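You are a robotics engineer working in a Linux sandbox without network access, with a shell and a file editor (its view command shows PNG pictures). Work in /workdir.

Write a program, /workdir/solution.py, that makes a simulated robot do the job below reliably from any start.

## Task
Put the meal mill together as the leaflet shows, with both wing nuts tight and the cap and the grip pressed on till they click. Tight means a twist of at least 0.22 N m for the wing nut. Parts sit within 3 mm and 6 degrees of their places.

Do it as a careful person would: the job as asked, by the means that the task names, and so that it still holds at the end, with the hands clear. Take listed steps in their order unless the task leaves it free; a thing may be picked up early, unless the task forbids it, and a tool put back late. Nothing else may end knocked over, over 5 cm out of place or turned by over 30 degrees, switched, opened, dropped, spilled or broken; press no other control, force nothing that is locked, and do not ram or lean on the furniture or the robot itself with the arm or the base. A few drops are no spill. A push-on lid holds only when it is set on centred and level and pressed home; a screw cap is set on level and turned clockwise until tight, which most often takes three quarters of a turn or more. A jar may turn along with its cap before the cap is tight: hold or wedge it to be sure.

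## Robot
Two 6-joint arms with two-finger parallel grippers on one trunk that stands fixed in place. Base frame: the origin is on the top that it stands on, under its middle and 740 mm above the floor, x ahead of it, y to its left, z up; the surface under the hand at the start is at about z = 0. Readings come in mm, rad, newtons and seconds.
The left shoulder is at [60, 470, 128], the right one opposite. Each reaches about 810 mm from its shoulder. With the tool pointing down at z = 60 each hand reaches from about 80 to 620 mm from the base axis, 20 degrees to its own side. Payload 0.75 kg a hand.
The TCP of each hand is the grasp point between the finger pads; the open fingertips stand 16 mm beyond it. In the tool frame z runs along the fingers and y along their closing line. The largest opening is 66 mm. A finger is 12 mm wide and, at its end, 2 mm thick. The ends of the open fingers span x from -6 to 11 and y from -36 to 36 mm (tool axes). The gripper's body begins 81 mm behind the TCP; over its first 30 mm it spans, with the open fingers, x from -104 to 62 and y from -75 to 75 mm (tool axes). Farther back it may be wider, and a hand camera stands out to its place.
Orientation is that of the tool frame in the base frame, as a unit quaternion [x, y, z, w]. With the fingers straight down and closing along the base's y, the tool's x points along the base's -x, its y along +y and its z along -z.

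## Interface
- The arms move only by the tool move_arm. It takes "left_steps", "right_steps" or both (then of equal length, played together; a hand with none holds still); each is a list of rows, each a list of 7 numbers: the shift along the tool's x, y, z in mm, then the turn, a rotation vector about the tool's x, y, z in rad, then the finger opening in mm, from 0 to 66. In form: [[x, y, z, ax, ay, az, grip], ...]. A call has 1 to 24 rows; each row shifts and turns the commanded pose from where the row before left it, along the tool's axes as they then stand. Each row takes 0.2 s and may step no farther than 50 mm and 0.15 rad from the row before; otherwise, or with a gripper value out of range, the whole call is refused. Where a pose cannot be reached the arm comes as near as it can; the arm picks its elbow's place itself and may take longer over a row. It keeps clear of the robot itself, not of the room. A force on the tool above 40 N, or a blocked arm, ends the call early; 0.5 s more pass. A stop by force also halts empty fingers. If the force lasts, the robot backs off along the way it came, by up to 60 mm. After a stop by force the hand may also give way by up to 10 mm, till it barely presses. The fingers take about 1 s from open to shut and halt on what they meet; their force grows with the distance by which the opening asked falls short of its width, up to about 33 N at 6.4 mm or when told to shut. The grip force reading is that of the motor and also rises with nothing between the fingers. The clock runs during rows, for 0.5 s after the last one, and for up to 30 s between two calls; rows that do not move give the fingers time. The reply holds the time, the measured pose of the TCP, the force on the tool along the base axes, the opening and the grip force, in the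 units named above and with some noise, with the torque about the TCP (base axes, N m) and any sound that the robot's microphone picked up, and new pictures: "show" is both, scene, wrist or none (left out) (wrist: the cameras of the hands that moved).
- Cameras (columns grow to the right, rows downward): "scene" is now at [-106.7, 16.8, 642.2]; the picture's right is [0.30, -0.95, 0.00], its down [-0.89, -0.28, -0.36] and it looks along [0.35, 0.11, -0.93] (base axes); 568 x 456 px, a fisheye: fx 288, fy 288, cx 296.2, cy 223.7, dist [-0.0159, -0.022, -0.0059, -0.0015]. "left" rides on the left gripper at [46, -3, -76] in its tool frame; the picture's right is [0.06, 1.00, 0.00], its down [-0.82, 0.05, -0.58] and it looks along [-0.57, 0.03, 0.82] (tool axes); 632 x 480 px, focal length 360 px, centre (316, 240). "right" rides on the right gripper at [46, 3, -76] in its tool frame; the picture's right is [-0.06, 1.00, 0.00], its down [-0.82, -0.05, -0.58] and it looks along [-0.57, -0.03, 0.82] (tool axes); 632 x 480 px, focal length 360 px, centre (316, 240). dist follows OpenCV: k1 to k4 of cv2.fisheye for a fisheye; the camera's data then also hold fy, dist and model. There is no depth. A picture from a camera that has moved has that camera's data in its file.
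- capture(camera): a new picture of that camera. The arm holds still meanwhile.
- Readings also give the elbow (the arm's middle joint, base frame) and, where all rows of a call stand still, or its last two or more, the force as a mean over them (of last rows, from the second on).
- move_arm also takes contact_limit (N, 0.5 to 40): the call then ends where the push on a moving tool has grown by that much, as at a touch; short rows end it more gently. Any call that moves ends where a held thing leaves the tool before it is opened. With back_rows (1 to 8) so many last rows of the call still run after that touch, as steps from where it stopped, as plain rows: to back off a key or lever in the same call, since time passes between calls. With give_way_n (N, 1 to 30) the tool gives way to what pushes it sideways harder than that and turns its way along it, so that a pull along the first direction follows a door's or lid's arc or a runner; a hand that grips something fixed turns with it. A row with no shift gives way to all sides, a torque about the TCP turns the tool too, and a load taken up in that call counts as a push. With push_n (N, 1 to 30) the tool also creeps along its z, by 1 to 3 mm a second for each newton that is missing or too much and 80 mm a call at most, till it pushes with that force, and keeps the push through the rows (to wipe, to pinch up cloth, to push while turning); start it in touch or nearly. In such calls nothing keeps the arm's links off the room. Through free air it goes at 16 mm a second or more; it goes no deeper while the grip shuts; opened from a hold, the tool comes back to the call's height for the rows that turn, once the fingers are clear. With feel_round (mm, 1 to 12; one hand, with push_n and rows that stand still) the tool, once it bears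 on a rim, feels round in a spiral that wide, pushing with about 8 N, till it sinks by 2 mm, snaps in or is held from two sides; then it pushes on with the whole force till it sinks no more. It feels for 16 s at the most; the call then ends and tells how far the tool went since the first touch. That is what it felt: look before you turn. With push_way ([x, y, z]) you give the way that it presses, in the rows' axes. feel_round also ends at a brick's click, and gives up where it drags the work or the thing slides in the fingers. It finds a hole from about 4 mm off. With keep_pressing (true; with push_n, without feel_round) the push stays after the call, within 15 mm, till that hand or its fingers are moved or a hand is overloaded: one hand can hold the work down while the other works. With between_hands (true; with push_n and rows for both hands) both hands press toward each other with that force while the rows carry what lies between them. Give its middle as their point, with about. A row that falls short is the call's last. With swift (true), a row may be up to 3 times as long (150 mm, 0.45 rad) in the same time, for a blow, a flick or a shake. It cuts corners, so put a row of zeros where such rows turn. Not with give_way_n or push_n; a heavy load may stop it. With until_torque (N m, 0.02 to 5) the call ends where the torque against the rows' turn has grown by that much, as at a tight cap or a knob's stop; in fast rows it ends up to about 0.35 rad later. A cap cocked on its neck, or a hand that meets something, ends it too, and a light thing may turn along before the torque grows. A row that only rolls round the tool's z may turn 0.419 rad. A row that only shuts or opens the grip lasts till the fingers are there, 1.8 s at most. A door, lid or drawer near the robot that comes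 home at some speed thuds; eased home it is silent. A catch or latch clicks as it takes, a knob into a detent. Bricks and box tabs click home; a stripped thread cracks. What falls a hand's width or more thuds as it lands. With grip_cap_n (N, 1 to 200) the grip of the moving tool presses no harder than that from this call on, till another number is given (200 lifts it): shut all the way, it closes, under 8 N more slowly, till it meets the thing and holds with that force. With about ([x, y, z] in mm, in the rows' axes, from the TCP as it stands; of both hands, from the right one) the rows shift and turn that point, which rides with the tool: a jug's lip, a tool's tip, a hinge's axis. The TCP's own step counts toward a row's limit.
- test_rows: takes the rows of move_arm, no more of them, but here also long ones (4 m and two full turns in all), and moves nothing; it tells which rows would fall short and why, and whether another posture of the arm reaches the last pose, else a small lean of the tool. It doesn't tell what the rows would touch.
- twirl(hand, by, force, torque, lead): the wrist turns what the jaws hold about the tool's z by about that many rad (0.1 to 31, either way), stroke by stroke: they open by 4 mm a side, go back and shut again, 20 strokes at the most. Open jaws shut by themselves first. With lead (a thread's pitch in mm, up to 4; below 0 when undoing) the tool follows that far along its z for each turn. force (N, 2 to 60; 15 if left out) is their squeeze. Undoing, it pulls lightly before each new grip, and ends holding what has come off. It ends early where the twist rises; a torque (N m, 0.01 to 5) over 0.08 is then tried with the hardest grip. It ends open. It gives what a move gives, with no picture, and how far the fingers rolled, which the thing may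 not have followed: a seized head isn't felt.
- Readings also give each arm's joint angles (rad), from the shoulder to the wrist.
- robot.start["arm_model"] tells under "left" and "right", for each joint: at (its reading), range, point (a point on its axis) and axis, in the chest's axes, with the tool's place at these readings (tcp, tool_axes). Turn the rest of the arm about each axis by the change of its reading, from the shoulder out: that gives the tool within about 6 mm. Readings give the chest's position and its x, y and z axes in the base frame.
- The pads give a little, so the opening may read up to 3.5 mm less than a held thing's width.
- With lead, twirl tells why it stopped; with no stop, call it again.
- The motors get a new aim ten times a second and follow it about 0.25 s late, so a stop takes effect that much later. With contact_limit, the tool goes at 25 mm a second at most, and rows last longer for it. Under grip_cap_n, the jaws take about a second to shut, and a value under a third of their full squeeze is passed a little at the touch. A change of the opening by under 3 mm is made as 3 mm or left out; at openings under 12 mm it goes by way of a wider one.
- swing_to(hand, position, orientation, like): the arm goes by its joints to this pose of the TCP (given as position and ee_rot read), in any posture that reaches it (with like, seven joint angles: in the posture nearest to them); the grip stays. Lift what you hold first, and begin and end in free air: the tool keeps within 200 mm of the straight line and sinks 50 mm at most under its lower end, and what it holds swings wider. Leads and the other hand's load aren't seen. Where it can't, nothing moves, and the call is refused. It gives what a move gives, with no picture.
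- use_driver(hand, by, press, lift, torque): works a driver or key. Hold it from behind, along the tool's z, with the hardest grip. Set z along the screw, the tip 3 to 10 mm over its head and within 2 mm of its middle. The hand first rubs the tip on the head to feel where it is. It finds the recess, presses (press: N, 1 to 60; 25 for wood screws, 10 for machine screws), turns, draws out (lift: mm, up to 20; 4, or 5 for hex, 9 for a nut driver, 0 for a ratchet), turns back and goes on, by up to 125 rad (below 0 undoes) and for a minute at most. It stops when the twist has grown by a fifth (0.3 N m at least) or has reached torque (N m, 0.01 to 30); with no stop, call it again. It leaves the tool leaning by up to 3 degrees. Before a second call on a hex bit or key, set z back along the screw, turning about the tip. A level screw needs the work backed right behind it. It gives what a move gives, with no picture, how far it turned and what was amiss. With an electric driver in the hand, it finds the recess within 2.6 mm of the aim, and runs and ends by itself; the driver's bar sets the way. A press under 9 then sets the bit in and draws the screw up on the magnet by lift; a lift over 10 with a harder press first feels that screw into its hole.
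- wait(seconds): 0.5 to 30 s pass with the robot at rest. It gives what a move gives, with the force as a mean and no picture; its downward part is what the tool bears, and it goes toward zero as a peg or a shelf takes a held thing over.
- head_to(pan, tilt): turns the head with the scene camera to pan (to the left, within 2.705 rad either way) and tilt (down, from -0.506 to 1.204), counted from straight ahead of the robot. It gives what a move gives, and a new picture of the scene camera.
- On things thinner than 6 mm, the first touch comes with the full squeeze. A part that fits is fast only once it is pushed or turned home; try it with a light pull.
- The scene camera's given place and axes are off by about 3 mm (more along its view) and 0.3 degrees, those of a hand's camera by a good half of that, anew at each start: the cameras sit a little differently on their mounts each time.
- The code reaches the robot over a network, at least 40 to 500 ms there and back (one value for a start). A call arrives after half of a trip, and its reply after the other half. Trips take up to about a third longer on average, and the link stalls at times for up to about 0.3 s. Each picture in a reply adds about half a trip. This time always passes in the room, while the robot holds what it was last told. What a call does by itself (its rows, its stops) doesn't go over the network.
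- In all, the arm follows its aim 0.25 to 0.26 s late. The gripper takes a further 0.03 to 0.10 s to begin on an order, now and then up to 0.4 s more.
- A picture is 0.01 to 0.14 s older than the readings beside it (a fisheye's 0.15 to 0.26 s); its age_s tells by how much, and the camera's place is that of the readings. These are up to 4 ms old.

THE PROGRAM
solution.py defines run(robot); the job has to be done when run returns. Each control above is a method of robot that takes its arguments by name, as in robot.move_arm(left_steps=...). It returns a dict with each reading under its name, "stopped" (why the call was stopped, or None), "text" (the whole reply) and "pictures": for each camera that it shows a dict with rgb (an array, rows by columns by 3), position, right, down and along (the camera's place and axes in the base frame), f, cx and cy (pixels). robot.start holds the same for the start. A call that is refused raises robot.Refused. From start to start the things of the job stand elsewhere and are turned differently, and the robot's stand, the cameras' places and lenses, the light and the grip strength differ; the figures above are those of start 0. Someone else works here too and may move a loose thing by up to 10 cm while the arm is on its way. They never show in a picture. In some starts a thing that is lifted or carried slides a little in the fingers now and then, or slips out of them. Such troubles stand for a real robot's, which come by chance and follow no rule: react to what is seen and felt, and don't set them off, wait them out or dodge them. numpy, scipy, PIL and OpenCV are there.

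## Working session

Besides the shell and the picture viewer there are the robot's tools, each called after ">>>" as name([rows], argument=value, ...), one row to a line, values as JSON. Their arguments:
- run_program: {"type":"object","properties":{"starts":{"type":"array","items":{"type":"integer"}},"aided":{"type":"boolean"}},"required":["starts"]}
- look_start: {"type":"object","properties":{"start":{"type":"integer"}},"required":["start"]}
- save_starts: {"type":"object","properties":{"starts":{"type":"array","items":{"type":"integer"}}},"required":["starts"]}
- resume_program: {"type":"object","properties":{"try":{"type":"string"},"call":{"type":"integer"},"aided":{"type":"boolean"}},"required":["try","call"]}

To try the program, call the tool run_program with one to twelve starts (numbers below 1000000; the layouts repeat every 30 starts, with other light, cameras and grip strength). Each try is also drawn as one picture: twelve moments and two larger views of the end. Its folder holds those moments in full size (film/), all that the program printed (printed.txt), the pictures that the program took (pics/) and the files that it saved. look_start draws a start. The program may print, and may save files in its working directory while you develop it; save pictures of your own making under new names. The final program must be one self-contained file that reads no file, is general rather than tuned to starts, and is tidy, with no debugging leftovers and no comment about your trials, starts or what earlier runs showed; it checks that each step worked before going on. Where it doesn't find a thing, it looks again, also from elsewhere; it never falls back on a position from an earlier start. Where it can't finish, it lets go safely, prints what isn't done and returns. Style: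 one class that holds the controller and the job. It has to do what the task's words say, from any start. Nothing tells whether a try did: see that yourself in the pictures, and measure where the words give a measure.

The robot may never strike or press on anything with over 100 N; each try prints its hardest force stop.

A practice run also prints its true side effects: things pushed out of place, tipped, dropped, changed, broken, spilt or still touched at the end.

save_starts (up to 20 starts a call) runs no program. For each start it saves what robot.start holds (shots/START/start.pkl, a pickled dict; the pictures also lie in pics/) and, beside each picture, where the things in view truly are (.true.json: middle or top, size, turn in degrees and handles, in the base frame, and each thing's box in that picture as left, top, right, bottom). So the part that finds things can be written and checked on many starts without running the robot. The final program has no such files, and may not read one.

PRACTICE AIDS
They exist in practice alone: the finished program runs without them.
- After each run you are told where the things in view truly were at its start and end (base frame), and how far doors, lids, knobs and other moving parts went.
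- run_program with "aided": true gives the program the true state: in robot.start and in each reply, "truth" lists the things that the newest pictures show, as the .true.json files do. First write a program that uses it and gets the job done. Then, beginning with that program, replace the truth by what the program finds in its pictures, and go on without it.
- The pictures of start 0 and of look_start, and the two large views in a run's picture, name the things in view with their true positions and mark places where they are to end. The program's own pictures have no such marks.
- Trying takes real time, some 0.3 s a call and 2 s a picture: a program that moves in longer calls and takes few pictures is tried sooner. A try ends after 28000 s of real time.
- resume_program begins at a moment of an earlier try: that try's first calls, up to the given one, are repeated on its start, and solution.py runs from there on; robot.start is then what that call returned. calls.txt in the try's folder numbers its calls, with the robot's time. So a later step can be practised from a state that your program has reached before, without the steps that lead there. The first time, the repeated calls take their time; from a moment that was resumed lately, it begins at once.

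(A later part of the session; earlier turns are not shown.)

```bash
cd /workdir; cat src/d_job.py
```

```text
# --------------------------------------------------------------------------- the job

DOWN = np.array([0.0, 0.0, -1.0])
ROOM_LOW, ROOM_HIGH = np.array([-900.0, -900.0, -9.0]), np.array([395.0, 740.0, 2000.0])
WORK_AREA = np.array(list(product(range(-320, 321, 40), range(-500, 501, 40), [10])), float)
APPROACH = 55.0
SHELVES = {'block': (35, 55, 26.0), 'board': (50, 50, 12.0), 'rest': (28, 51, 12.0)}      # half sizes and height
TURNING = ('shaft', 'cone burr', 'worm', 'setting ring', 'crank', 'cap', 'grip')


def stage(name, base, seat, gates, entry=None, way=DOWN, drop=2.0, order=None, nose=(0, 0, 0)):
    """One part's place in the frame of its base, and the way in.

    Gates are the distances before the seat at which it has to find a close fit, and entry
    is where it is still clear of everything. It may be let go drop mm before the seat.
    """
    return Record(name=name, base=base, seat=seat, gates=gates, entry=entry or gates[0] + 22, way=np.array(way),
                  drop=drop, order=order or KINDS[name].order, nose=nose)


STAGES = [
    stage('shaft', 'mill', shift(z=52), (22,), 57, nose=(0, 0, 38)),
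    stage('pan', 'mill', shift(-19.5, 0, 8.5) @ rz(-pi / 2), (88,), 100, (1.0, 0, 0), nose=(0, 45, 34)),
    stage('cone burr', 'shaft', shift(z=28), (168, 138, 68), drop=20),
    stage('worm', 'shaft', shift(z=62), (134, 104, 34), drop=12),
    stage('ring burr', 'mill', shift(z=80) @ rz(pi / 2), (15,), 195, drop=6),
    stage('hopper', 'mill', shift(z=98), (50, 10), 176, nose=(0, 0, 66)),
    stage('spacer', 'mill', shift(0, POST, 164), (44,)),
    stage('spacer', 'mill', shift(0, -POST, 164), (44,)),
    stage('bridge', 'mill', shift(z=184), (64, 24)),
    stage('bush', 'shaft', shift(z=132), (64, 34, 10)),
    stage('wing nut', 'mill', shift(0, POST, 194), (14,), order=ROUND),
    stage('wing nut', 'mill', shift(0, -POST, 194), (14,), order=ROUND),
    stage('setting ring', 'shaft', shift(z=154), (42, 12)),
    stage('crank', 'shaft', shift(z=168), (28, 15)),
    stage('cap', 'shaft', shift(z=182), (14,)),
    stage('grip', 'crank', shift(CRANK_ARM, 0, 14), (31,)),
]


class Assembler:
    """Controls both arms and does the job."""

    def __init__(self, robot):
        self.robot = robot
        self.random = np.random.default_rng(0)
        self.things = []
        self.sightings = []
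        self.table_colour = {}
        self.mill = None
        self.floor = 215.0
        self.arms = {}
        for hand in SIDE:
            read = reading_pose(robot.start, hand)
            lens = inv(read) @ camera_pose(robot.start['pictures'][hand])
            self.arms[hand] = Record(
                given_lens=lens, lens=lens, base=np.eye(4), offsets=np.zeros(6), mount=np.eye(4), trim=np.eye(4),
                aim=read, joints=backward(hand, read), goal=None, way=np.zeros(6), lag=np.zeros(6), order=FULL_OPENING,
                opening=robot.start[hand + '_opening'], load=None, held=None,
                rest=backward(hand, shift(250, -450 * SIDE[hand], 330) @ pointing(0.3 * SIDE[hand], 0)))

    # ------------------------------------------------------------------------ moving

    def pose_at(self, hand, joints=None):
        """The true pose of the tool at these joint readings, or at the present ones."""
        arm = self.arms[hand]
        joints = arm.joints if joints is None else joints
        return arm.base @ forward(hand, joints + arm.offsets) @ arm.mount @ arm.trim

    def joints_for(self, hand, pose):
        arm = self.arms[hand]
        return backward(hand, inv(arm.base) @ pose @ inv(arm.mount @ arm.trim)) - arm.offsets

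    def note(self, reply):
        """Takes in the readings of a reply."""
        self.reply = reply
        for hand, arm in self.arms.items():
            joints = backward(hand, reading_pose(reply, hand))
            arm.joints = np.where(np.isnan(joints), arm.joints, joints)
            arm.opening = reply[hand + '_opening']
            if arm.load is not None:
                arm.load.pose = self.pose_at(hand) @ arm.held

    def send(self, hand, aims, **options):
        """Commands a row for each aim. Returns whether all of them were carried out."""
        arm, rows = self.arms[hand], []
        for aim in aims:
            step = step_of(inv(arm.aim) @ aim)
            count = int(max(norm(step[:3]) / 49, norm(step[3:]) / 0.148)) + 1
            for pose in between(arm.aim, aim, count):
                rows.append([*map(float, step_of(inv(arm.aim) @ pose)), float(arm.order)])
                arm.aim = pose
        for first in range(0, len(rows), 24):
            reply = self.robot.move_arm(**{hand + '_steps': rows[first:first + 24]}, **options)
            self.note(reply)
            if reply['stopped'] or 'as far as the arm can' in reply['text']:
                arm.aim = reading_pose(reply, hand)
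                return False
        return True

    def follow(self, hand, path, touching=False, onward=False, **options):
        """Leads the joints along a path, allowing for their sag and for their friction.

        An onward path begins where the last one was to end, so a push is kept up.
        """
        arm, aims = self.arms[hand], []
        last, run = arm.goal if onward else arm.joints, np.zeros(6)
        for joints in path:
            change, last = joints - last, joints
            arm.way = np.clip(arm.way + change / 0.002, -1, 1)
            run = np.where(run * change < 0, 0, run) + change
            aims.append(joints + arm.lag + JOINT_FRICTION * arm.way)
        done = self.send(hand, forward(hand, aims), **options)
        arm.goal = last if done else arm.joints
        if done and not touching:
            arm.lag = np.clip(arm.lag + 0.8 * (abs(run) > 0.005) * (last - arm.joints), -0.06, 0.06)
        return done

    def straight(self, hand, pose, pace=10.0, **options):
        """Moves the tool along a straight line, by about pace mm a row."""
        start = self.pose_at(hand, self.arms[hand].goal if options.get('onward') else None)
        step = step_of(inv(start) @ pose)
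        count = int(max(norm(step[:3]), 200 * norm(step[3:])) / pace) + 1
        path = self.joints_for(hand, between(start, pose, count))
        path = path[np.cumsum(joint_room(path) < -0.12) == 0]
        return len(path) > 0 and self.follow(hand, path, **options) and len(path) == count

    def error_from(self, hand, pose, way=DOWN):
        """How far the tool is from a pose; an error along way counts half."""
        error = step_of(inv(pose) @ self.pose_at(hand))
        offset = pose[:3, :3] @ error[:3]
        return max(norm(np.cross(offset, way)), abs(offset @ way) / 2, norm(error[3:]) * 45)

    def settle(self, hand, pose, way=DOWN, back=7.0, tolerance=0.6, tries=5):
        """Brings the tool exactly to a pose, with all joints arriving as if it went on along way."""
        goal = self.joints_for(hand, pose)
        before = self.joints_for(hand, shift(*(-back * way)) @ pose)
        if min(joint_room(goal), joint_room(before)) < -0.12:
            return np.inf
        before -= 0.007 * np.where(goal > before, 1, -1)
        for _ in range(tries):
            lead = int(norm((before - self.arms[hand].joints) * JOINT_LEVER) / 15) + 2
            self.follow(hand, [*np.linspace(self.arms[hand].joints, before, lead)[1:], before,
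                               *np.linspace(before, goal, 6)[1:]])
            if self.error_from(hand, pose, way) < tolerance:
                break
        return self.error_from(hand, pose, way)

    def open_to(self, hand, opening, **options):
        arm = self.arms[hand]
        arm.order = float(np.clip(opening, 0, FULL_OPENING))
        self.send(hand, [arm.aim] * 2, **options)

    def fixtures(self, without=()):
        """Points on all that stands still."""
        clouds = [placed(t.pose, t.kind.cloud) for t in self.things if not any(t is w for w in without)]
        return np.concatenate([*clouds, FEET_CLOUD]).astype(np.float32)

    def arm_rods(self, hand, joints):
        elbow, wrist, _ = (frame[:3, 3] for frame in links(hand, joints + self.arms[hand].offsets))
        return rod(elbow, wrist, 36), rod(SHOULDER[hand], elbow, 45)

    def arm_cloud(self, hand, joints):
        rods = [loft.reshape(-1, 3) for loft in self.arm_rods(hand, joints)]
        return np.concatenate([placed(self.pose_at(hand, joints), HAND_CLOUD), *rods]).astype(np.float32)

    def arm_mesh(self, hand):
        arm, tool = self.arms[hand], self.pose_at(hand)
        return solid(*(placed(tool, loft) for loft in (*fingers(arm.opening, 1.5), *HAND_BODY)),
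                     *(loft[[0, -1]] for loft in self.arm_rods(hand, arm.joints)))

    def obstacles(self, hand):
        """Points on all that this hand could hit."""
        other = OTHER[hand]
        return np.r_[self.fixtures([self.arms[hand].load]), self.arm_cloud(other, self.arms[other].joints)]

    def clearance(self, hand, joints, points, opening=None, floor=0.0, enough=40.0):
        """The least gap between the arm, at these joints, and the points, the table or the walls."""
        arm = self.arms[hand]
        opening = arm.order if opening is None else opening
        elbow, wrist, tool = links(hand, joints + arm.offsets)
        elbow, wrist, tool = elbow[:3, 3], wrist[:3, 3], arm.base @ tool @ arm.mount
        corners = HAND_CORNERS + np.outer(HAND_CORNERS[:, 2] > -60, (0, opening / 2, 0)) * np.sign(HAND_CORNERS)
        corners = placed(tool, corners)
        if arm.load is not None:
            load = box_corners(arm.load.kind.mesh.corners)
            corners = np.r_[corners, placed(tool @ arm.held, load)]
        reach = np.r_[corners, [wrist, elbow]] - self.mill.pose[:3, 3]
        gaps = [enough, corners[:, 2].min() - max(floor, self.floor), (ROOM_HIGH - reach).min()]
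        near = within(points, corners.min(0) - enough, corners.max(0) + enough)
        if arm.load is not None:
            inside = placed(inv(tool @ arm.held), near)
            gaps.append(np.maximum(load.min(0) - inside, inside - load.max(0)).max(1).min(initial=enough))
        near = ((near - tool[:3, 3]) @ tool[:3, :3]).astype(np.float32)
        gaps.append(gap(within(near, (-107 - enough, -999, -999), (68 + enough, 999, enough - 64)), BODY_PLANES) - 2)
        near[:, 1] = abs(near[:, 1]) - opening / 2
        gaps.append(gap(within(near, np.array([-27, 0, -75]) - enough, np.array([27, 24, 16]) + enough), FINGER_PLANES))
        for start, end, radius in ((wrist, elbow, 40), (elbow, 0.6 * elbow + 0.4 * SHOULDER[hand], 44)):
            near = within(points, np.minimum(start, end) - radius - enough, np.maximum(start, end) + radius + enough)
            near = near - start
            share = np.clip(near @ (end - start) / norm(end - start) ** 2, 0, 1)
            gaps.append(norm(near - share[:, None] * (end - start), axis=1).min(initial=99) - radius)
        return min(gaps)

    def allowed(self, hand, joints):
        """Whether the robot lets the hand come this near to the foot of its own arm."""
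        pose = forward(hand, joints)
        if norm((placed(pose, HAND_CLOUD) - SHOULDER[hand])[:, :2], axis=1).min() > 135:
            return True
        row = [*map(float, step_of(inv(self.arms[hand].aim) @ pose)), 40.0]
        return 'body' not in self.robot.test_rows(**{hand + '_steps': [row]})['text']

    def route(self, hand, goal, margin):
        """Joint positions by which the arm gets to goal without touching anything, or None."""
        arm, points = self.arms[hand], self.obstacles(hand)
        ends = np.array([arm.joints, goal])
        end_gaps = np.array([self.clearance(hand, q, points, enough=margin + 3) for q in ends])
        end_spots = forward(hand, ends)[:, :3, 3]

        def free(joints):
            away = norm(end_spots - forward(hand, joints)[:3, 3], axis=1)
            need = min(margin, (end_gaps - 3 + 0.12 * away).min())
            return self.clearance(hand, joints, points, enough=margin) >= need

        nodes = [arm.rest]
        for end in ends:
            pose = self.pose_at(hand, end)
            nodes += [self.joints_for(hand, shift(z=rise) @ pose @ shift(z=-back))
                      for rise, back in ((25, 0), (60, 0), (130, 0), (0, 40), (40, 70))]
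            nodes += [end - (0, lift, bend, 0, 0, 0)
                      for lift, bend in ((0.15, 0), (0.35, 0), (0.7, 0), (0.6, -0.4), (0.2, 0.5))]
        for extra in (0, 25, 60, 120):
            mixes = self.random.uniform(size=(extra, 6))
            nodes += list(ends[0] * mixes + ends[1] * (1 - mixes) - (0, 0.4, 0, 0, 0, 0)
                          + self.random.normal(size=(extra, 6)) * 0.35)
            nodes = [q for q in nodes if joint_room(q) > 0 and free(q)]
            graph = np.array([*ends, *nodes])
            lengths = norm((graph[:, None] - graph) * JOINT_LEVER, axis=2) + 30
            tested = set()
            while True:
                total, before = dijkstra(lengths, indices=1, return_predecessors=True)
                if np.isinf(total[0]):
                    break
                chain = [0]
                while chain[-1] != 1:
                    chain.append(before[chain[-1]])
                for a, b in zip(chain, chain[1:]):
                    if (a, b) not in tested:
                        tested.add((a, b))
                        steps = np.linspace(graph[a], graph[b], int(lengths[a, b] / 20) + 2)[1:-1]
                        if not all(free(q) for q in self.random.permutation(steps)):
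                            lengths[a, b] = lengths[b, a] = 0
                            break
                else:
                    return graph[chain]
        return None

    def travel(self, hand, goal, margin=25.0):
        """Takes the arm through free air to the joint position goal."""
        route = self.route(hand, goal, margin) if joint_room(goal) > -0.12 else None
        if route is None:
            return False
        path = []
        for first, last in zip(route, route[1:]):
            count = int(norm((last - first) * JOINT_LEVER) / 32) + 3
            path += [first + (last - first) * (1 - np.cos(pi * (i + 1) / count)) / 2 for i in range(count)]
        self.arms[hand].trim = np.eye(4)
        return self.follow(hand, path)

    def take_over(self):
        """Makes each arm's commanded pose a known one: the pose at which it stands."""
        start = self.robot.start
        for hand in SIDE:
            self.note(self.robot.swing_to(hand=hand, position=list(start[hand + '_position']),
                                          orientation=list(start[hand + '_ee_rot']),
                                          like=list(start[hand + '_joint angles'])))

    def park(self, hand):
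        arm = self.arms[hand]
        if abs(arm.joints - arm.rest).max() > 0.1:
            self.travel(hand, arm.rest)
```

```bash
cd /workdir; cat src/e_look.py
```

```text
    # ----------------------------------------------------------------------- looking

    def look(self, camera):
        """Takes a picture and gives it its true pose, its edges and its colours."""
        picture = self.robot.capture(camera=camera)['pictures'][camera]
        image = cv2.GaussianBlur(picture['rgb'].astype(np.float32), (0, 0), 0.7)
        view = Record(camera=camera, image=image, focal=picture['f'], dist=picture.get('dist'),
                      centre=np.array([picture['cx'], picture['cy']]) - 0.5, pose=camera_pose(picture), screens=[])
        if camera in SIDE:
            arm = self.arms[camera]
            view.joints, view.pose = arm.joints, self.pose_at(camera) @ arm.lens
            view.screens.append(facing(solid(*fingers(arm.opening, 0.9)), inv(arm.lens)))
        view.screens += [facing(self.arm_mesh(hand), inv(view.pose)) for hand in SIDE if hand != camera]
        self.digest(view)
        return view

    def digest(self, view):
        view.clear = np.ones(view.image.shape[:2], np.float32)
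        for screen in view.screens:
            view.clear *= 1 - silhouette(view, screen)
        view.edges = edge_map(view.image) * view.clear[..., None]
        spots = self.shown(view, view.pose, WORK_AREA + (self.mill.pose[:3, 3] if self.mill else (300, 0, 0)))[1]
        if len(spots) > 15 or view.camera not in self.table_colour:
            self.table_colour[view.camera] = np.median(view.image[spots[:, 1], spots[:, 0]], axis=0)
        view.colours = colour_maps(view.image, view.clear, self.table_colour[view.camera])

    @staticmethod
    def shown(view, pose, points, border=4):
        """Which points this view's camera would show from a pose, and their pixels."""
        seen = placed(inv(pose), points)
        pixels = np.round(project(view, seen).clip(-9, 9999)).astype(int)
        shown = (seen[:, 2] > 1) & in_picture(view, pixels, border)
        shown[shown] = view.clear[pixels[shown, 1], pixels[shown, 0]] > 0
        return shown, pixels[shown]

    def viewpoints(self, hand, target, distances, elevations, rolls=(0,), turn=15):
        """The joint positions at which the hand's camera looks at a point."""
        distance, elevation, heading, roll = np.array(
            list(product(distances, elevations, range(0, 360, turn), rolls)), float).T
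        tools = pointing(radians(heading), radians(55 - elevation)) @ rz(radians(roll))
        cameras = tools @ self.arms[hand].lens
        tools[:, :3, 3] = target - cameras[:, :3, 3] - cameras[:, :3, 2] * distance[:, None]
        joints = self.joints_for(hand, tools)
        return joints[joint_room(joints) > 0.05]

    def face(self, hand, target, radius, distances, elevations, cost_of, keep_off=(), floor=50.0):
        """Takes the hand's camera to a clear view of a point. cost_of judges the lines of sight."""
        arm = self.arms[hand]
        choices = self.viewpoints(hand, target, distances, elevations)
        eyes = (self.pose_at(hand, choices) @ arm.lens)[:, :3, 3]
        costs = cost_of(target - eyes) + norm((choices - arm.joints) * JOINT_LEVER, axis=1) / 3000
        points = np.concatenate([self.obstacles(hand), *keep_off])
        around = points[norm(points - target, axis=1) > radius] - target
        tries = 3
        for i in np.argsort(costs):
            ray = unit(eyes[i] - target)
            ahead = around[(around @ ray > 0) & (around @ ray < norm(eyes[i] - target))]
            if (tries and norm(np.cross(ahead, ray), axis=1).min(initial=99) > 9
                    and self.clearance(hand, choices[i], points, FULL_OPENING, floor, 22) >= 22
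                    and self.allowed(hand, choices[i])):
                arm.order, tries = FULL_OPENING, tries - 1
                if self.travel(hand, choices[i]):
                    return True
        return False

    # ------------------------------------------------------------------- calibrating

    def find_mill(self):
        """Finds the mill's body, the largest red thing, with the head's camera."""
        kind = KINDS['mill']
        for pan, tilt in ((0.0, 1.1), (0.3, 0.95), (-0.3, 0.95)):
            self.note(self.robot.head_to(pan=pan, tilt=tilt))
            view = self.look('scene')
            spots = ground(view, np.dstack(np.indices(view.clear.shape)[::-1]), 40)
            red = (view.colours['red'] > 0.5) & (abs(spots - (375, 0, 40)) < (275, 450, 1)).all(2)
            count, _, sizes, centres = cv2.connectedComponentsWithStats(
                cv2.morphologyEx(red.astype(np.uint8), cv2.MORPH_OPEN, np.ones((5, 5))))
            if count > 1:
                x, y, _ = ground(view, centres[1 + sizes[1:, cv2.CC_STAT_AREA].argmax()], 45)
                mill = Record(name='mill', kind=kind, seated=True)
                starts = [shift(x, y) @ rz(radians(yaw)) for yaw in range(-40, 41, 10)]
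                if locate([view], mill, starts, 30, (10, 10, 0, 0, 0, 0.2)) > 0.4:
                    self.mill = mill
                    self.things.append(mill)
                    return True
        return False

    def find_clutter(self):
        """Finds the tall things at the back of the table, which the arms have to keep off."""
        view = self.look('scene')
        spots = list(product(range(400, 800, 90), range(-630, 631, 90)))
        for name, yaws in (('leaflet', range(-45, 46, 15)), ('tin', [0])):
            thing = Record(name=name, kind=KINDS[name], seated=False)
            starts = [shift(x, y) @ rz(radians(yaw)) for x, y in spots for yaw in yaws]
            if locate([view], thing, starts, 60, (20, 20, 0, 0, 0, 0.2), keep=5) > 0.25:
                self.things.append(thing)

    def fit_lens(self, hand, views):
        """Finds where the camera truly sits on the hand, from the open fingers in its pictures."""
        arm, steps = self.arms[hand], []
        for view in views:
            seen = Record(**{**vars(view), 'pose': arm.given_lens, 'screens': [], 'edges': edge_map(view.image)})
            tips = Record(kind=Record(mesh=solid(*fingers(FULL_OPENING, 0, FINGER)), colour=None), pose=np.eye(4))
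            offset, _ = best_shift(seen, tips.kind, tips.pose, 20)
            free = loose(seen, (2, 2, 2, 0.003, 0.003, 0.003), seen.pose)
            free.step[:2] = -offset * 100 / seen.focal
            seen.pose = seen.pose @ nudge(free.step)
            refine([seen], [tips], [free], (10, 6, 4, 3, 2, 2))
            steps.append(free.step)
        arm.lens = arm.given_lens @ nudge(np.median(steps, axis=0))

    def sight_mill(self, view):
        """Finds the mill in a hand's picture and keeps that for the calibration."""
        mill = self.mill
        offset, _ = best_shift(view, mill.kind, mill.pose, 60)
        view.pose = view.pose @ nudge([0, 0, 0, offset[1] / view.focal, -offset[0] / view.focal, 0])
        refine([view], [mill], [loose(view, (30, 30, 30, 0.2, 0.2, 0.2), mill.pose @ shift(z=70))],
               (14, 10, 7, 5, 3, 2, 2))
        if mill.fit > 0.4 and mill.count > 300:
            self.sightings.append((view.camera, view.joints, inv(view.pose) @ mill.pose))

    def fit_arms(self):
        """Finds the joint offsets, the hands' mounts and the mill's pose that suit all sightings."""
        first, middle = self.mill.pose, shift(z=70)

        def apply(x):
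            self.mill.pose = shift(x[0], x[1]) @ first @ rz(x[2] / 300)
            for (hand, arm), (offsets, mount, base) in zip(self.arms.items(), x[3:].reshape(2, 3, 6)):
                shoulder = shift(*SHOULDER[hand])
                arm.offsets, arm.mount = offsets / 150, nudge(mount / (3, 3, 3, 1000, 1000, 1000))
                arm.base = shoulder @ nudge(base / (5, 5, 5, 1500, 1500, 1500)) @ inv(shoulder)

        def residuals(x):
            apply(x)
            errors = np.array([inv(self.mill.pose @ middle) @ self.pose_at(hand, joints) @ self.arms[hand].lens
                               @ seen @ middle for hand, joints, seen in self.sightings])
            return np.r_[(step_of(errors) * (1, 1, 1, 120, 120, 120)).ravel(), 0.06 * x]

        result = least_squares(residuals, np.zeros(39), loss='soft_l1')
        apply(result.x)
        return result.fun[:-39].reshape(-1, 6)

    def tour(self, hand, goals):
        """Takes a picture from each of some joint positions high over the table."""
        arm, goals, views = self.arms[hand], list(goals), []
        while goals:
            goal = goals.pop(int(norm((goals - arm.joints) * JOINT_LEVER, axis=1).argmin()))
            if self.travel(hand, goal, 35):
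                views.append(self.look(hand))
        self.park(hand)
        return views

    def calibrate(self):
        """Shows the mill to each hand's camera from widely different postures. Returns the views."""
        views = []
        for hand in SIDE:
            points, choices = self.obstacles(hand), []
            for distance in range(280, 700, 50):
                if len(choices) < 120 or distance < 450:
                    choices += [q for q in self.viewpoints(hand, placed(self.mill.pose, (0, 0, 70)), [distance],
                                                           range(15, 90, 8), (-30, 0, 30))
                                if self.clearance(hand, q, points, floor=225) >= 36]
            choices, chosen = np.array(choices), [self.arms[hand].joints]
            for _ in range(9):
                chosen.append(choices[norm(choices[:, None] - chosen, axis=2).min(1).argmax()])
            own = self.tour(hand, chosen[1:])
            for view in own:
                self.sight_mill(view)
            self.fit_lens(hand, own)
            views += own
        self.misfit = self.fit_arms()
        for view in views:
            view.pose = self.pose_at(view.camera, view.joints) @ self.arms[view.camera].lens
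        return views

    # ----------------------------------------------------------------- finding things

    def covered(self, view, pose, spots):
        """Which spots this view's camera would show well from a pose."""
        rays = pose[:3, 3] - spots
        return self.shown(view, pose, spots, 30)[0] & (norm(rays, axis=1) < 560) & (unit(rays)[:, 2] > 0.7)

    def survey(self, views):
        """Adds views from above till they show each spot of the work area twice."""
        spots = placed(self.mill.pose, WORK_AREA)
        for hand in SIDE:
            sample = next(view for view in views if view.camera == hand)
            own = spots[:, 1] * SIDE[hand] < 20
            points = self.obstacles(hand)
            choices = np.concatenate([self.viewpoints(hand, spot, (400,), (65, 85), turn=45)
                                      for spot in spots[own][::5]])
            cover = np.array([self.covered(sample, pose, spots) & own
                              for pose in self.pose_at(hand, choices) @ self.arms[hand].lens])
            need, goals = 2.0 - sum(self.covered(view, view.pose, spots) for view in views), []
            while len(goals) < 6:
                gains = cover @ need.clip(0, 2) ** 2
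                best = gains.argmax()
                if gains[best] < 12:
                    break
                if self.clearance(hand, choices[best], points, floor=215) >= 36:
                    goals.append(choices[best])
                    need -= cover[best]
                cover[norm(choices - choices[best], axis=1) < 0.25] = False
            views += self.tour(hand, goals)
        self.floor = 0.0
        return views

    def level_at(self, point):
        """The height of what a part near this point would rest on."""
        for thing in self.things:
            if thing.name in SHELVES and not thing.seated:
                *size, level = SHELVES[thing.name]
                if (abs(placed(inv(thing.pose), point)[:2]) < size).all():
                    return level
        return 0.0

    def weigh(self, views, name, pose):
        """A thing of this kind near a pose, placed and scored by the views that show the spot best."""
        thing = Record(name=name, kind=KINDS[name], pose=pose, seated=False, score=0.0)
        middle = middle_of(thing)
        ring = (middle + circle(thing.kind.radius * 0.6, 0, 8))[None]
        merits = [sample(view, view.open, ring).mean() ** 2 * scale_at(view, middle)
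                  * unit(view.pose[:3, 3] - middle)[2] for view in views]
        views = [views[i] for i in np.argsort(merits)[:-5:-1] if merits[i] > 0.3 * max(merits)]
        if views:
            starts = [pose] if abs(pose[2, 2]) > 0.9 and name == 'shaft' else resting_poses(
                thing.kind, *middle[:2], self.level_at(middle), 15)
            locate(views[:1], thing, starts, 6 + thing.kind.radius / 5, (5, 5, 0.1, 0.001, 0.001, 0.2))
            thing.score = match(views, thing.kind, thing.pose, 3)
        return thing

    def overlaps(self, thing):
        """Whether a thing would take up the room of a known one."""
        points = placed(thing.pose, thing.kind.cloud)
        for other in self.things:
            if (other.name in SHELVES) == (thing.name in SHELVES) or other.name in ('mill', 'leaflet', 'tin'):
                if norm(middle_of(other) - middle_of(thing)) < other.kind.radius + thing.kind.radius:
                    gaps = cKDTree(placed(other.pose, other.kind.cloud)).query(points, distance_upper_bound=5)[0]
                    if (gaps < 5).mean() > 0.25 or (gaps < 5).sum() > 0.25 * len(other.kind.cloud):
                        return True
        return False

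    def find(self, views, names):
        """Finds things of these names in the views and adds them to the known ones."""
        low, high = placed(self.mill.pose, WORK_AREA).min(0) - 60, placed(self.mill.pose, WORK_AREA).max(0) + 60
        cells = np.dstack(np.meshgrid(np.arange(low[0], high[0], CELL), np.arange(low[1], high[1], CELL), indexing='ij'))
        tall = [(t.kind.mesh, t.pose) for t in self.things if t.seated or t.name in ('leaflet', 'tin')]
        for view in views:
            faces = [facing(mesh, inv(view.pose) @ pose) for mesh, pose in (*tall, (FEET, np.eye(4)))]
            view.open = view.clear * (1 - cv2.dilate(silhouette(view, np.concatenate(faces)), np.ones((5, 5))))
        votes = {}
        for group in ([n for n in names if n in SHELVES], [n for n in names if n not in SHELVES]):
            found = []
            for name in dict.fromkeys(group):
                kind = KINDS[name]
                key = 'steel' if name == 'pan' else kind.colour, 40 if name == 'hopper' else 12
                if key not in votes:
                    votes[key] = colour_vote(views, key[0], np.dstack([cells, np.full(cells.shape[:2], key[1])]))
                poses = likely_poses(kind, votes[key], cells, 7)
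                if name == 'shaft':
                    poses += [t.pose @ shift(0, y, 6) for t in self.things if t.name == 'block' for y in (-30, 30)]
                found += [self.weigh(views, name, pose) for pose in poses]
            self.found = getattr(self, 'found', []) + found
            for thing in sorted(found, key=lambda thing: -thing.score):
                if thing.name in group and thing.score > 0.2 and not self.overlaps(thing):
                    self.things.append(thing)
                    group.remove(thing.name)

    def inspect(self, thing):
        """Looks closely at a loose part, and finds out where and how it rests."""
        kind, middle = thing.kind, middle_of(thing)
        nearest = 130 + kind.radius * 1.3
        for hand in sorted(SIDE, key=lambda hand: norm(SHOULDER[hand] - middle)):
            self.park(OTHER[hand])
            steep = 62 if thing.name == 'shaft' else 75
            if self.face(hand, middle, kind.radius + 12, np.array([0, 40, 90]) + nearest, (42, 54, 64, 75, 85),
                         lambda rays: abs(np.degrees(np.arcsin(unit(rays)[:, 2])) + steep) / 40
                         + norm(rays, axis=1) / 150):
                view = self.look(hand)
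                x, y, _ = middle
                level = max(0.0, placed(thing.pose, kind.mesh.corners)[:, 2].min())
                starts = [thing.pose]
                if thing.name != 'shaft':
                    starts += resting_poses(kind, x, y, level)
                else:
                    starts += [thing.pose @ rz(radians(yaw)) for yaw in range(15, 90, 15)]
                locate([view], thing, starts, 14, (5, 5, 0.5, 0.002, 0.002, 0.2))
                if kind.order in (2, 4) and abs(thing.pose[2, 2]) > 0.9:
                    starts = thing.pose @ rz(radians(np.arange(0, 360 / kind.order, 5)))
                    locate([view], thing, starts, 1, (2, 2, 0.5, 0.002, 0.002, 0.1), keep=4)
                if thing.name == 'wing nut' and thing.fit < 0.6:
                    starts = [thing.pose @ shift(z=10) @ ry(nod) @ rz(roll) @ shift(z=-10)
                              for roll in (-0.5, -0.25, 0, 0.25, 0.5) for nod in (-0.3, 0, 0.3)]
                    locate([view], thing, starts, 5, (5, 5, 2, 0.2, 0.2, 0.2))
                return thing.score > 0.35
        return False
```

```bash
cd /workdir; cat src/f_plan.py src/g_work.py
```

```text
    # ---------------------------------------------------------------------- planning

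    def named(self, name):
        return next(thing for thing in self.things if thing.name == name)

    def seat_of(self, step):
        return self.named(step.base).pose @ step.seat

    def way_of(self, step):
        return self.mill.pose[:3, :3] @ step.way

    def pan_corridor(self):
        """Points on the table in front of the mill, where the pan has to pass."""
        return placed(self.mill.pose, list(product(range(-190, -60, 10), range(-40, 41, 10), [10])))

    def free_spots(self, thing):
        """Some spots of the table, well apart, where a part could be set down."""
        spots = placed(self.mill.pose, WORK_AREA)
        spots = spots[(spots[:, 0] > 80) & (spots[:, 0] < 560) & (abs(WORK_AREA[:, 1]) < 440)]
        points = self.fixtures([thing])
        if not self.named('pan').seated:
            points = np.r_[points, self.pan_corridor()]
        room = cKDTree(points[points[:, 2] < 260, :2][::3]).query(spots[:, :2])[0] - thing.kind.radius
        merit = np.where(room > 16, room.clip(0, 90) - 0.12 * abs(spots[:, 1]), -np.inf)
        chosen = []
        while len(chosen) < 10 and merit.max() > -np.inf:
            chosen.append(spots[merit.argmax()])
            merit[norm(spots - chosen[-1], axis=1) < 110] = -np.inf
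        return chosen

    def first_costs(self, hand, tools, grips, rise):
        """The least that grips at these tool poses can cost: by reach, lean and the table alone."""
        costs = np.full(tools.shape[:-2], np.inf)
        lowest = (tools[..., 2, :3] @ HAND_CORNERS.T.astype(tools.dtype)).min(-1) + tools[..., 2, 3]
        widths = np.array([grip.width for grip in grips])[:, None]
        slant = abs(tools[..., 2, 1])
        fine = (lowest - slant * (widths / 2 + 7) > 1.2) & (slant < 0.5) & (tools[..., 2, 2] < 0.2)
        room = np.minimum(joint_room(self.joints_for(hand, tools[fine])),
                          joint_room(self.joints_for(hand, shift(*rise) @ tools[fine])))
        costs[fine] = np.where(room > 0.02, 0.03 / (room.clip(0, 1) + 0.05), np.inf)
        return costs + 2 * slant * (widths > 5) + np.array([grip.cost for grip in grips])[:, None] / 2

    def least_gap(self, hand, poses, points, opening):
        """The least clearance at some tool poses; the test ends at the first one that fails."""
        least = 12.0
        for joints in self.joints_for(hand, np.array(poses)):
            if joint_room(joints) < -0.05:
                return 0.0
            least = min(least, self.clearance(hand, joints, points, opening, enough=least))
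            if least < 1.2 or not self.allowed(hand, joints):
                return 0.0
        return least

    def table_cost(self, hand, kind, pose, grip, points):
        """What the lack of room adds to the cost of a grip on a part that rests at this pose."""
        tool, opening = pose @ grip.pose, min(FULL_OPENING, grip.width + 14)
        poses = [tool @ shift(z=-back) for back in (0, 20, APPROACH)]
        least = self.least_gap(hand, poses, np.r_[points, placed(pose, kind.cloud).astype(np.float32)], opening)
        least = min(least, self.least_gap(hand, [shift(z=35) @ tool], points, grip.width))
        return 2.5 / least if least > 1.2 else np.inf

    def seat_cost(self, hand, step, seat, grip, points):
        """The same for a part on its way to the seat; also how far before it to let go."""
        way, kind, best = self.way_of(step), KINDS[step.name], (np.inf, 0.0)
        for drop in np.linspace(0, step.drop, int(step.drop / 4) + 2):
            pose = shift(*(-drop * way)) @ seat
            tool = pose @ grip.pose
            least = self.least_gap(hand, [tool, tool @ shift(z=-20), tool @ shift(z=-40)], points,
                                   min(FULL_OPENING, grip.width + 9))
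            if least > 1.2:
                best = min(best, (2.5 / least + drop / 15, drop))
            if least > 5:
                break
        if best[0] < np.inf:
            poses = [shift(*(-ahead * way)) @ seat @ grip.pose
                     for ahead in np.linspace(step.entry, best[1], int(step.entry / 25) + 2)[:-1]]
            least = self.least_gap(hand, poses, points, grip.width)
            best = (best[0] + 2.5 / least if least > 1.2 else np.inf, best[1])
        return best

    def plan(self, thing, step=None, without=()):
        """The first of the cheapest moves that bring a part to its seat, or just to a free spot.

        On its way the part may be set down on the table, to turn it or to change hands.
        """
        kind, grips, hands = thing.kind, thing.kind.grips, list(SIDE)
        points = self.fixtures([thing, *without])
        poses = np.array([grip.pose for grip in grips])[:, None]
        turns = rz(np.arange(kind.order) * 2 * pi / kind.order)
        places = [thing.pose]
        if thing.name != 'shaft':
            places += [pose for x, y, _ in self.free_spots(thing) for pose in resting_poses(kind, x, y, step=30)
                       if pose[2, 2] > -0.9]
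        # costs[place, hand, grip, turn] start as lower bounds, and are made true where they matter.
        costs = np.array([[self.first_costs(hand, place @ turns @ poses, grips, (0, 0, 35)) for hand in hands]
                          for place in places])
        tables = Record(costs=costs, least=costs.min(-1), known=np.zeros(costs.shape, bool))
        if step:
            seats = self.seat_of(step) @ rz(np.arange(step.order) * 2 * pi / step.order)
            costs = np.array([self.first_costs(hand, seats @ poses, grips, -step.entry * self.way_of(step))
                              for hand in hands]) + self.seat_bias(step, seats, poses)
            goals = Record(costs=costs, least=costs.min(-1), known=np.zeros(costs.shape, bool))
            drops = np.zeros(costs.shape)
        for _ in range(4000):
            # values[n][hand, grip] is the cost still to come for a held part, with n more stops allowed.
            values = [goals.least if step else tables.least[1:].min(0, initial=np.inf)]
            stops = []
            for _ in range(3 if step else 0):
                onward = (tables.least[1:] + values[-1]).min((1, 2), initial=np.inf)
                stops.append(tables.least[1:] + onward[:, None, None] + 2.5)
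                values.append(np.minimum(values[0], stops[-1].min(0, initial=np.inf)))
            place, chain = 0, []
            for level in range(len(values) - 1, -1, -1):
                total = tables.least[place] + values[level]
                h, g = np.unravel_index(total.argmin(), total.shape)
                if np.isinf(total[h, g]):
                    return None
                chain.append((place, h, g, tables.costs[place, h, g].argmin()))
                if step and values[level][h, g] == values[0][h, g]:
                    chain.append((h, g, goals.costs[h, g].argmin()))
                    break
                place = 1 + (stops[level - 1] if step else tables.least[1:])[:, h, g].argmin()
                chain.append((place, h, g, tables.costs[place, h, g].argmin()))
            unknown = [at for at in chain if not (tables if len(at) == 4 else goals).known[at]]
            for at in unknown:
                (h, g, k), book = at[-3:], tables if len(at) == 4 else goals
                if book is tables:
                    extra = self.table_cost(hands[h], kind, places[at[0]] @ turns[k], grips[g], points)
                else:
                    extra, drops[at] = self.seat_cost(hands[h], step, seats[k], grips[g], points)
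                book.costs[at] += extra - (0.4 if book is tables else 0.8)
                book.known[at], book.least[at[:-1]] = True, book.costs[at[:-1]].min()
            if not unknown:
                (_, h, g, k), end = chain[:2]
                final = len(end) == 3
                return Record(hand=hands[h], grip=grips[g], turn=turns[k], final=final, moves=len(chain) // 2,
                              goal=inv(self.seat_of(step)) @ seats[end[-1]] if final
                              else places[end[0]] @ turns[end[-1]], drop=drops[end] if final else 0.0)
        return None

    def seat_bias(self, step, seats, poses):
        """What a stage adds to the cost of each grip and turn at its seat."""
        lean = np.degrees(np.arccos(-poses[..., 2, 2]))
        if step.name == 'wing nut':
            return np.where(lean < 15, lean / 6, np.inf)
        if step.name == 'shaft':
            return 0.0
        return 0.0

    # ---------------------------------------------------------------------- handling

    def track(self, hand, view):
        """Finds, in the hand's own picture, how its load lies in the fingers."""
        arm, tool = self.arms[hand], self.pose_at(hand)
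        load = arm.load
        for steps in (((0, 2.5), (2, 2.5), (4, 0.1)), ((4, 0.25), (4, 0.5), (0, 5), (2, 5), (3, 0.08))):
            improve([view], load, (1.5, 0.5, 1.5, 0.02, 0.06, 0.03), tool @ shift(3, 0, 9), hops_for(load.kind, *steps))
            if load.fit > 0.55:
                break
        arm.held = inv(tool) @ load.pose
        return load.fit

    def sight(self, hands, focus, thing=None, sigma=None):
        """Fits the cameras, the shaft and one more thing to pictures of the mill near a point.

        The thing is the first hand's load, or a part that is given with its freedom.
        """
        views = [self.look(hand) for hand in hands]
        arm = self.arms[hands[0]]
        if arm.load is not None:
            self.track(hands[0], views[0])
        thing = thing or arm.load
        built = [t for t in self.things if t.seated and t is not thing]
        turning = [t for t in built if t.name in TURNING]
        turning.sort(key=lambda t: t.name != 'shaft')
        groups = [joined(g) for g in ([t for t in built if t.name not in TURNING], turning) if g]
        items, lean = [*views, *groups], 0.003 if self.named('bush').seated else 0.02
        sigma = sigma or (2, 2, 2, 0.02, 0.02, 0.02)
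        for again in range(3):
            first, results = [item.pose for item in items], []
            for reaches, search in WAYS_IN:
                for item, pose in zip(items, first):
                    item.pose = pose
                freedoms = [loose(view, (2, 2, 2, 0.008, 0.008, 0.008), shift(*focus)) for view in views]
                freedoms += [loose(g, (0.1, 0.1, 0.1, lean, lean, 0.05), g.pose @ shift(z=15)) for g in groups[1:]]
                refine(views, groups, freedoms, reaches, [thing], search=search)
                merit = sum(g.fit for g in groups) - 0.02 * len(results)
                results.append((merit, freedoms, [item.pose for item in items]))
            _, freedoms, poses = max(results, key=lambda result: result[0])
            for item, pose in zip(items, poses):
                item.pose = pose
            if thing is arm.load:
                thing.pose = views[0].pose @ inv(first[0]) @ thing.pose
            pivot = shift(*middle_of(thing))
            improve(views, thing, sigma, pivot, hops_for(thing.kind, (0, 2.5), (1, 2.5), (2, 2.5)), groups)
            fit = thing.fit
            refine(views, [*groups, thing], [*freedoms, loose(thing, sigma, pivot)], (9, 6, 4, 3, 2, 2), focus=focus)
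            if thing.fit > 0.6 and (again or thing.fit < fit + 0.08):
                break
        for part in turning[::-1]:
            part.pose = groups[1].pose @ inv(turning[0].pose) @ part.pose
        self.trim(views)
        if thing is arm.load:
            arm.held = inv(self.pose_at(hands[0])) @ thing.pose
        return views

    def trim(self, views):
        """Corrects the hands' poses by what their pictures have shown."""
        for view in views:
            arm = self.arms[view.camera]
            arm.trim = arm.trim @ inv(self.pose_at(view.camera)) @ view.pose @ inv(arm.lens)

    def watch(self, hand, target, later):
        """Brings the other hand's camera to a side view of the work, clear of this hand's later poses."""
        own = unit(target - (self.pose_at(hand) @ self.arms[hand].lens)[:3, 3])
        keep_off = [self.arm_cloud(hand, q) for q in self.joints_for(hand, np.array(later)) if joint_room(q) > -0.5]
        return self.face(OTHER[hand], target, 22, (180, 220, 270, 330), (8, 18, 30, 42),
                         lambda rays: 2 * (unit(rays) @ own) ** 2 + norm(rays, axis=1) / 150 + abs(unit(rays)[:, 2]),
                         keep_off, 90)

    def pick(self, thing, move):
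        """Takes a part up. Returns whether the hand holds it."""
        hand, grip = move.hand, move.grip
        arm, kind = self.arms[hand], thing.kind
        thing.pose = thing.pose @ move.turn
        self.park(OTHER[hand])
        arm.order = min(FULL_OPENING, grip.width + 14)
        if not self.travel(hand, self.joints_for(hand, thing.pose @ grip.pose @ shift(z=-APPROACH))):
            return False
        self.straight(hand, thing.pose @ grip.pose @ shift(z=-32))
        view, before = self.look(hand), thing.pose
        locate([view], thing, [before], 4, (1.5, 1.5, 0.7, 0.002, 0.002, 0.03), level=False)
        self.report('pre-grasp', thing, before)
        if thing.score < 0.25:
            thing.pose = before
            self.straight(hand, self.pose_at(hand) @ shift(z=32 - APPROACH))
            return False
        goal = thing.pose @ grip.pose
        self.straight(hand, goal @ shift(z=-12), 7)
        self.straight(hand, goal, 4)
        if self.error_from(hand, goal, goal[:3, 2]) > 1.5:
            self.settle(hand, goal, goal[:3, 2], tolerance=1.2, tries=2)
        self.report('grasp', Record(pose=self.pose_at(hand)), goal)
        self.open_to(hand, 0)
        tool = self.pose_at(hand)
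        if abs(arm.opening + 1.5 - grip.width) > 3 + grip.width / 8:
            self.open_to(hand, grip.width + 14)
            self.straight(hand, tool @ shift(z=-APPROACH))
            return False
        arm.held = inv(tool) @ thing.pose
        arm.held[1, 3] = inv(grip.pose)[1, 3]
        arm.load = thing
        self.straight(hand, shift(z=35) @ tool, 6)
        before = thing.pose
        self.track(hand, self.look(hand))
        self.report('in hand', thing, before)
        return True

    def release(self, hand, width):
        """Lets the load go and backs away from it."""
        arm = self.arms[hand]
        arm.load = None
        self.open_to(hand, width + 9)
        self.straight(hand, self.pose_at(hand) @ shift(z=-40))

    def set_down(self, move):
        hand, arm = move.hand, self.arms[move.hand]
        thing, goal = arm.load, move.goal @ inv(arm.held)
        if not self.travel(hand, self.joints_for(hand, shift(z=35) @ goal)):
            return False
        self.track(hand, self.look(hand))
        goal = move.goal @ inv(arm.held)
        self.straight(hand, shift(z=10) @ goal, 7)
        self.straight(hand, shift(z=-0.5) @ goal, 3, touching=True)
        self.report('set down', thing, move.goal)
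        self.release(hand, move.grip.width)
        thing.pose = move.goal
        return True

    def advance(self, hand, goal, way):
        """Moves the load along its way to a pose, a little at a time. Returns by how much it falls short."""
        arm = self.arms[hand]
        distance = (goal - arm.load.pose)[:3, 3] @ way
        for ahead in np.linspace(distance, 0, int(abs(distance) / 16) + 2)[1:]:
            target = shift(*(-ahead * way)) @ goal
            self.straight(hand, target @ inv(arm.held), 2.5, touching=True, onward=True)
            if arm.load is None or (target - arm.load.pose)[:3, 3] @ way > 5.5:
                break
        return (goal - arm.load.pose)[:3, 3] @ way

    def insert(self, step, move):
        """Brings the load to its seat and lets go of it there."""
        hand, arm, way = move.hand, self.arms[move.hand], self.way_of(step)
        thing = arm.load

        def before_seat(distance):
            return self.seat_of(step) @ shift(*(-distance * step.seat[:3, :3].T @ step.way)) @ move.goal

        def tool_for(distance):
            return before_seat(distance) @ inv(arm.held)

        if not self.travel(hand, self.joints_for(hand, shift(z=30 * way[0]) @ tool_for(step.entry))):
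            return False
        self.straight(hand, tool_for(step.entry))
        hands = [hand]
        target = placed(before_seat(step.gates[0]), step.nose)
        if self.watch(hand, target, [tool_for(d) for d in (step.gates[0], 0)] + [tool_for(0) @ shift(z=-40)]):
            hands.append(OTHER[hand])
        if step.entry > step.gates[0] + 40:
            self.sight(hands, middle_of(thing))
            self.report('entry', thing, before_seat(step.entry))
        self.straight(hand, tool_for(step.gates[0] + 7))
        for number, gate in enumerate(step.gates):
            for attempt in range(4):
                for look in range(3 * (number == 0 or attempt > 0)):
                    self.sight(hands, placed(before_seat(gate), step.nose))
                    self.report('sighted', thing, before_seat(gate + 3))
                    if look and self.error_from(hand, tool_for(gate + 3), way) < 0.9:
                        break
                    miss = self.settle(hand, tool_for(gate + 3), way, 4.0)
                    self.report('settled %.2f' % miss, thing, before_seat(gate + 3))
                short = self.advance(hand, before_seat(max(gate - 8, move.drop)), way)
                self.report('gate %d short %.1f' % (gate, short), thing, before_seat(max(gate - 8, move.drop)))
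                if short < 4:
                    break
                self.straight(hand, shift(*(-7 * way)) @ self.pose_at(hand), 3, touching=True)
            else:
                return False
        short = self.advance(hand, before_seat(move.drop or -4), way)
        self.report('seat short %.1f' % short, thing, before_seat(0))
        if step.name == 'wing nut':
            return False
        self.release(hand, move.grip.width)
        thing.pose, thing.seated = before_seat(0), True
        self.sight(hands, middle_of(thing), thing, (1, 1, 3, 0.02, 0.02, 0.1))
        self.report('seated', thing, before_seat(0))
        return True

    def report(self, *_):
        pass

    def fit_part(self, step):
        """Does one stage of the leaflet."""
        side = np.sign(step.seat[1, 3])
        thing = max((t for t in self.things if t.name == step.name and not t.seated),
                    key=lambda t: side * t.pose[1, 3])
        for _ in range(6):
            if not self.inspect(thing):
                return False
            move = self.plan(thing, step)
            if move is None:
                return False
            if not self.pick(thing, move):
                continue
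            if move.final:
                return self.insert(step, move)
            if not self.set_down(move):
                return False
        return False
```

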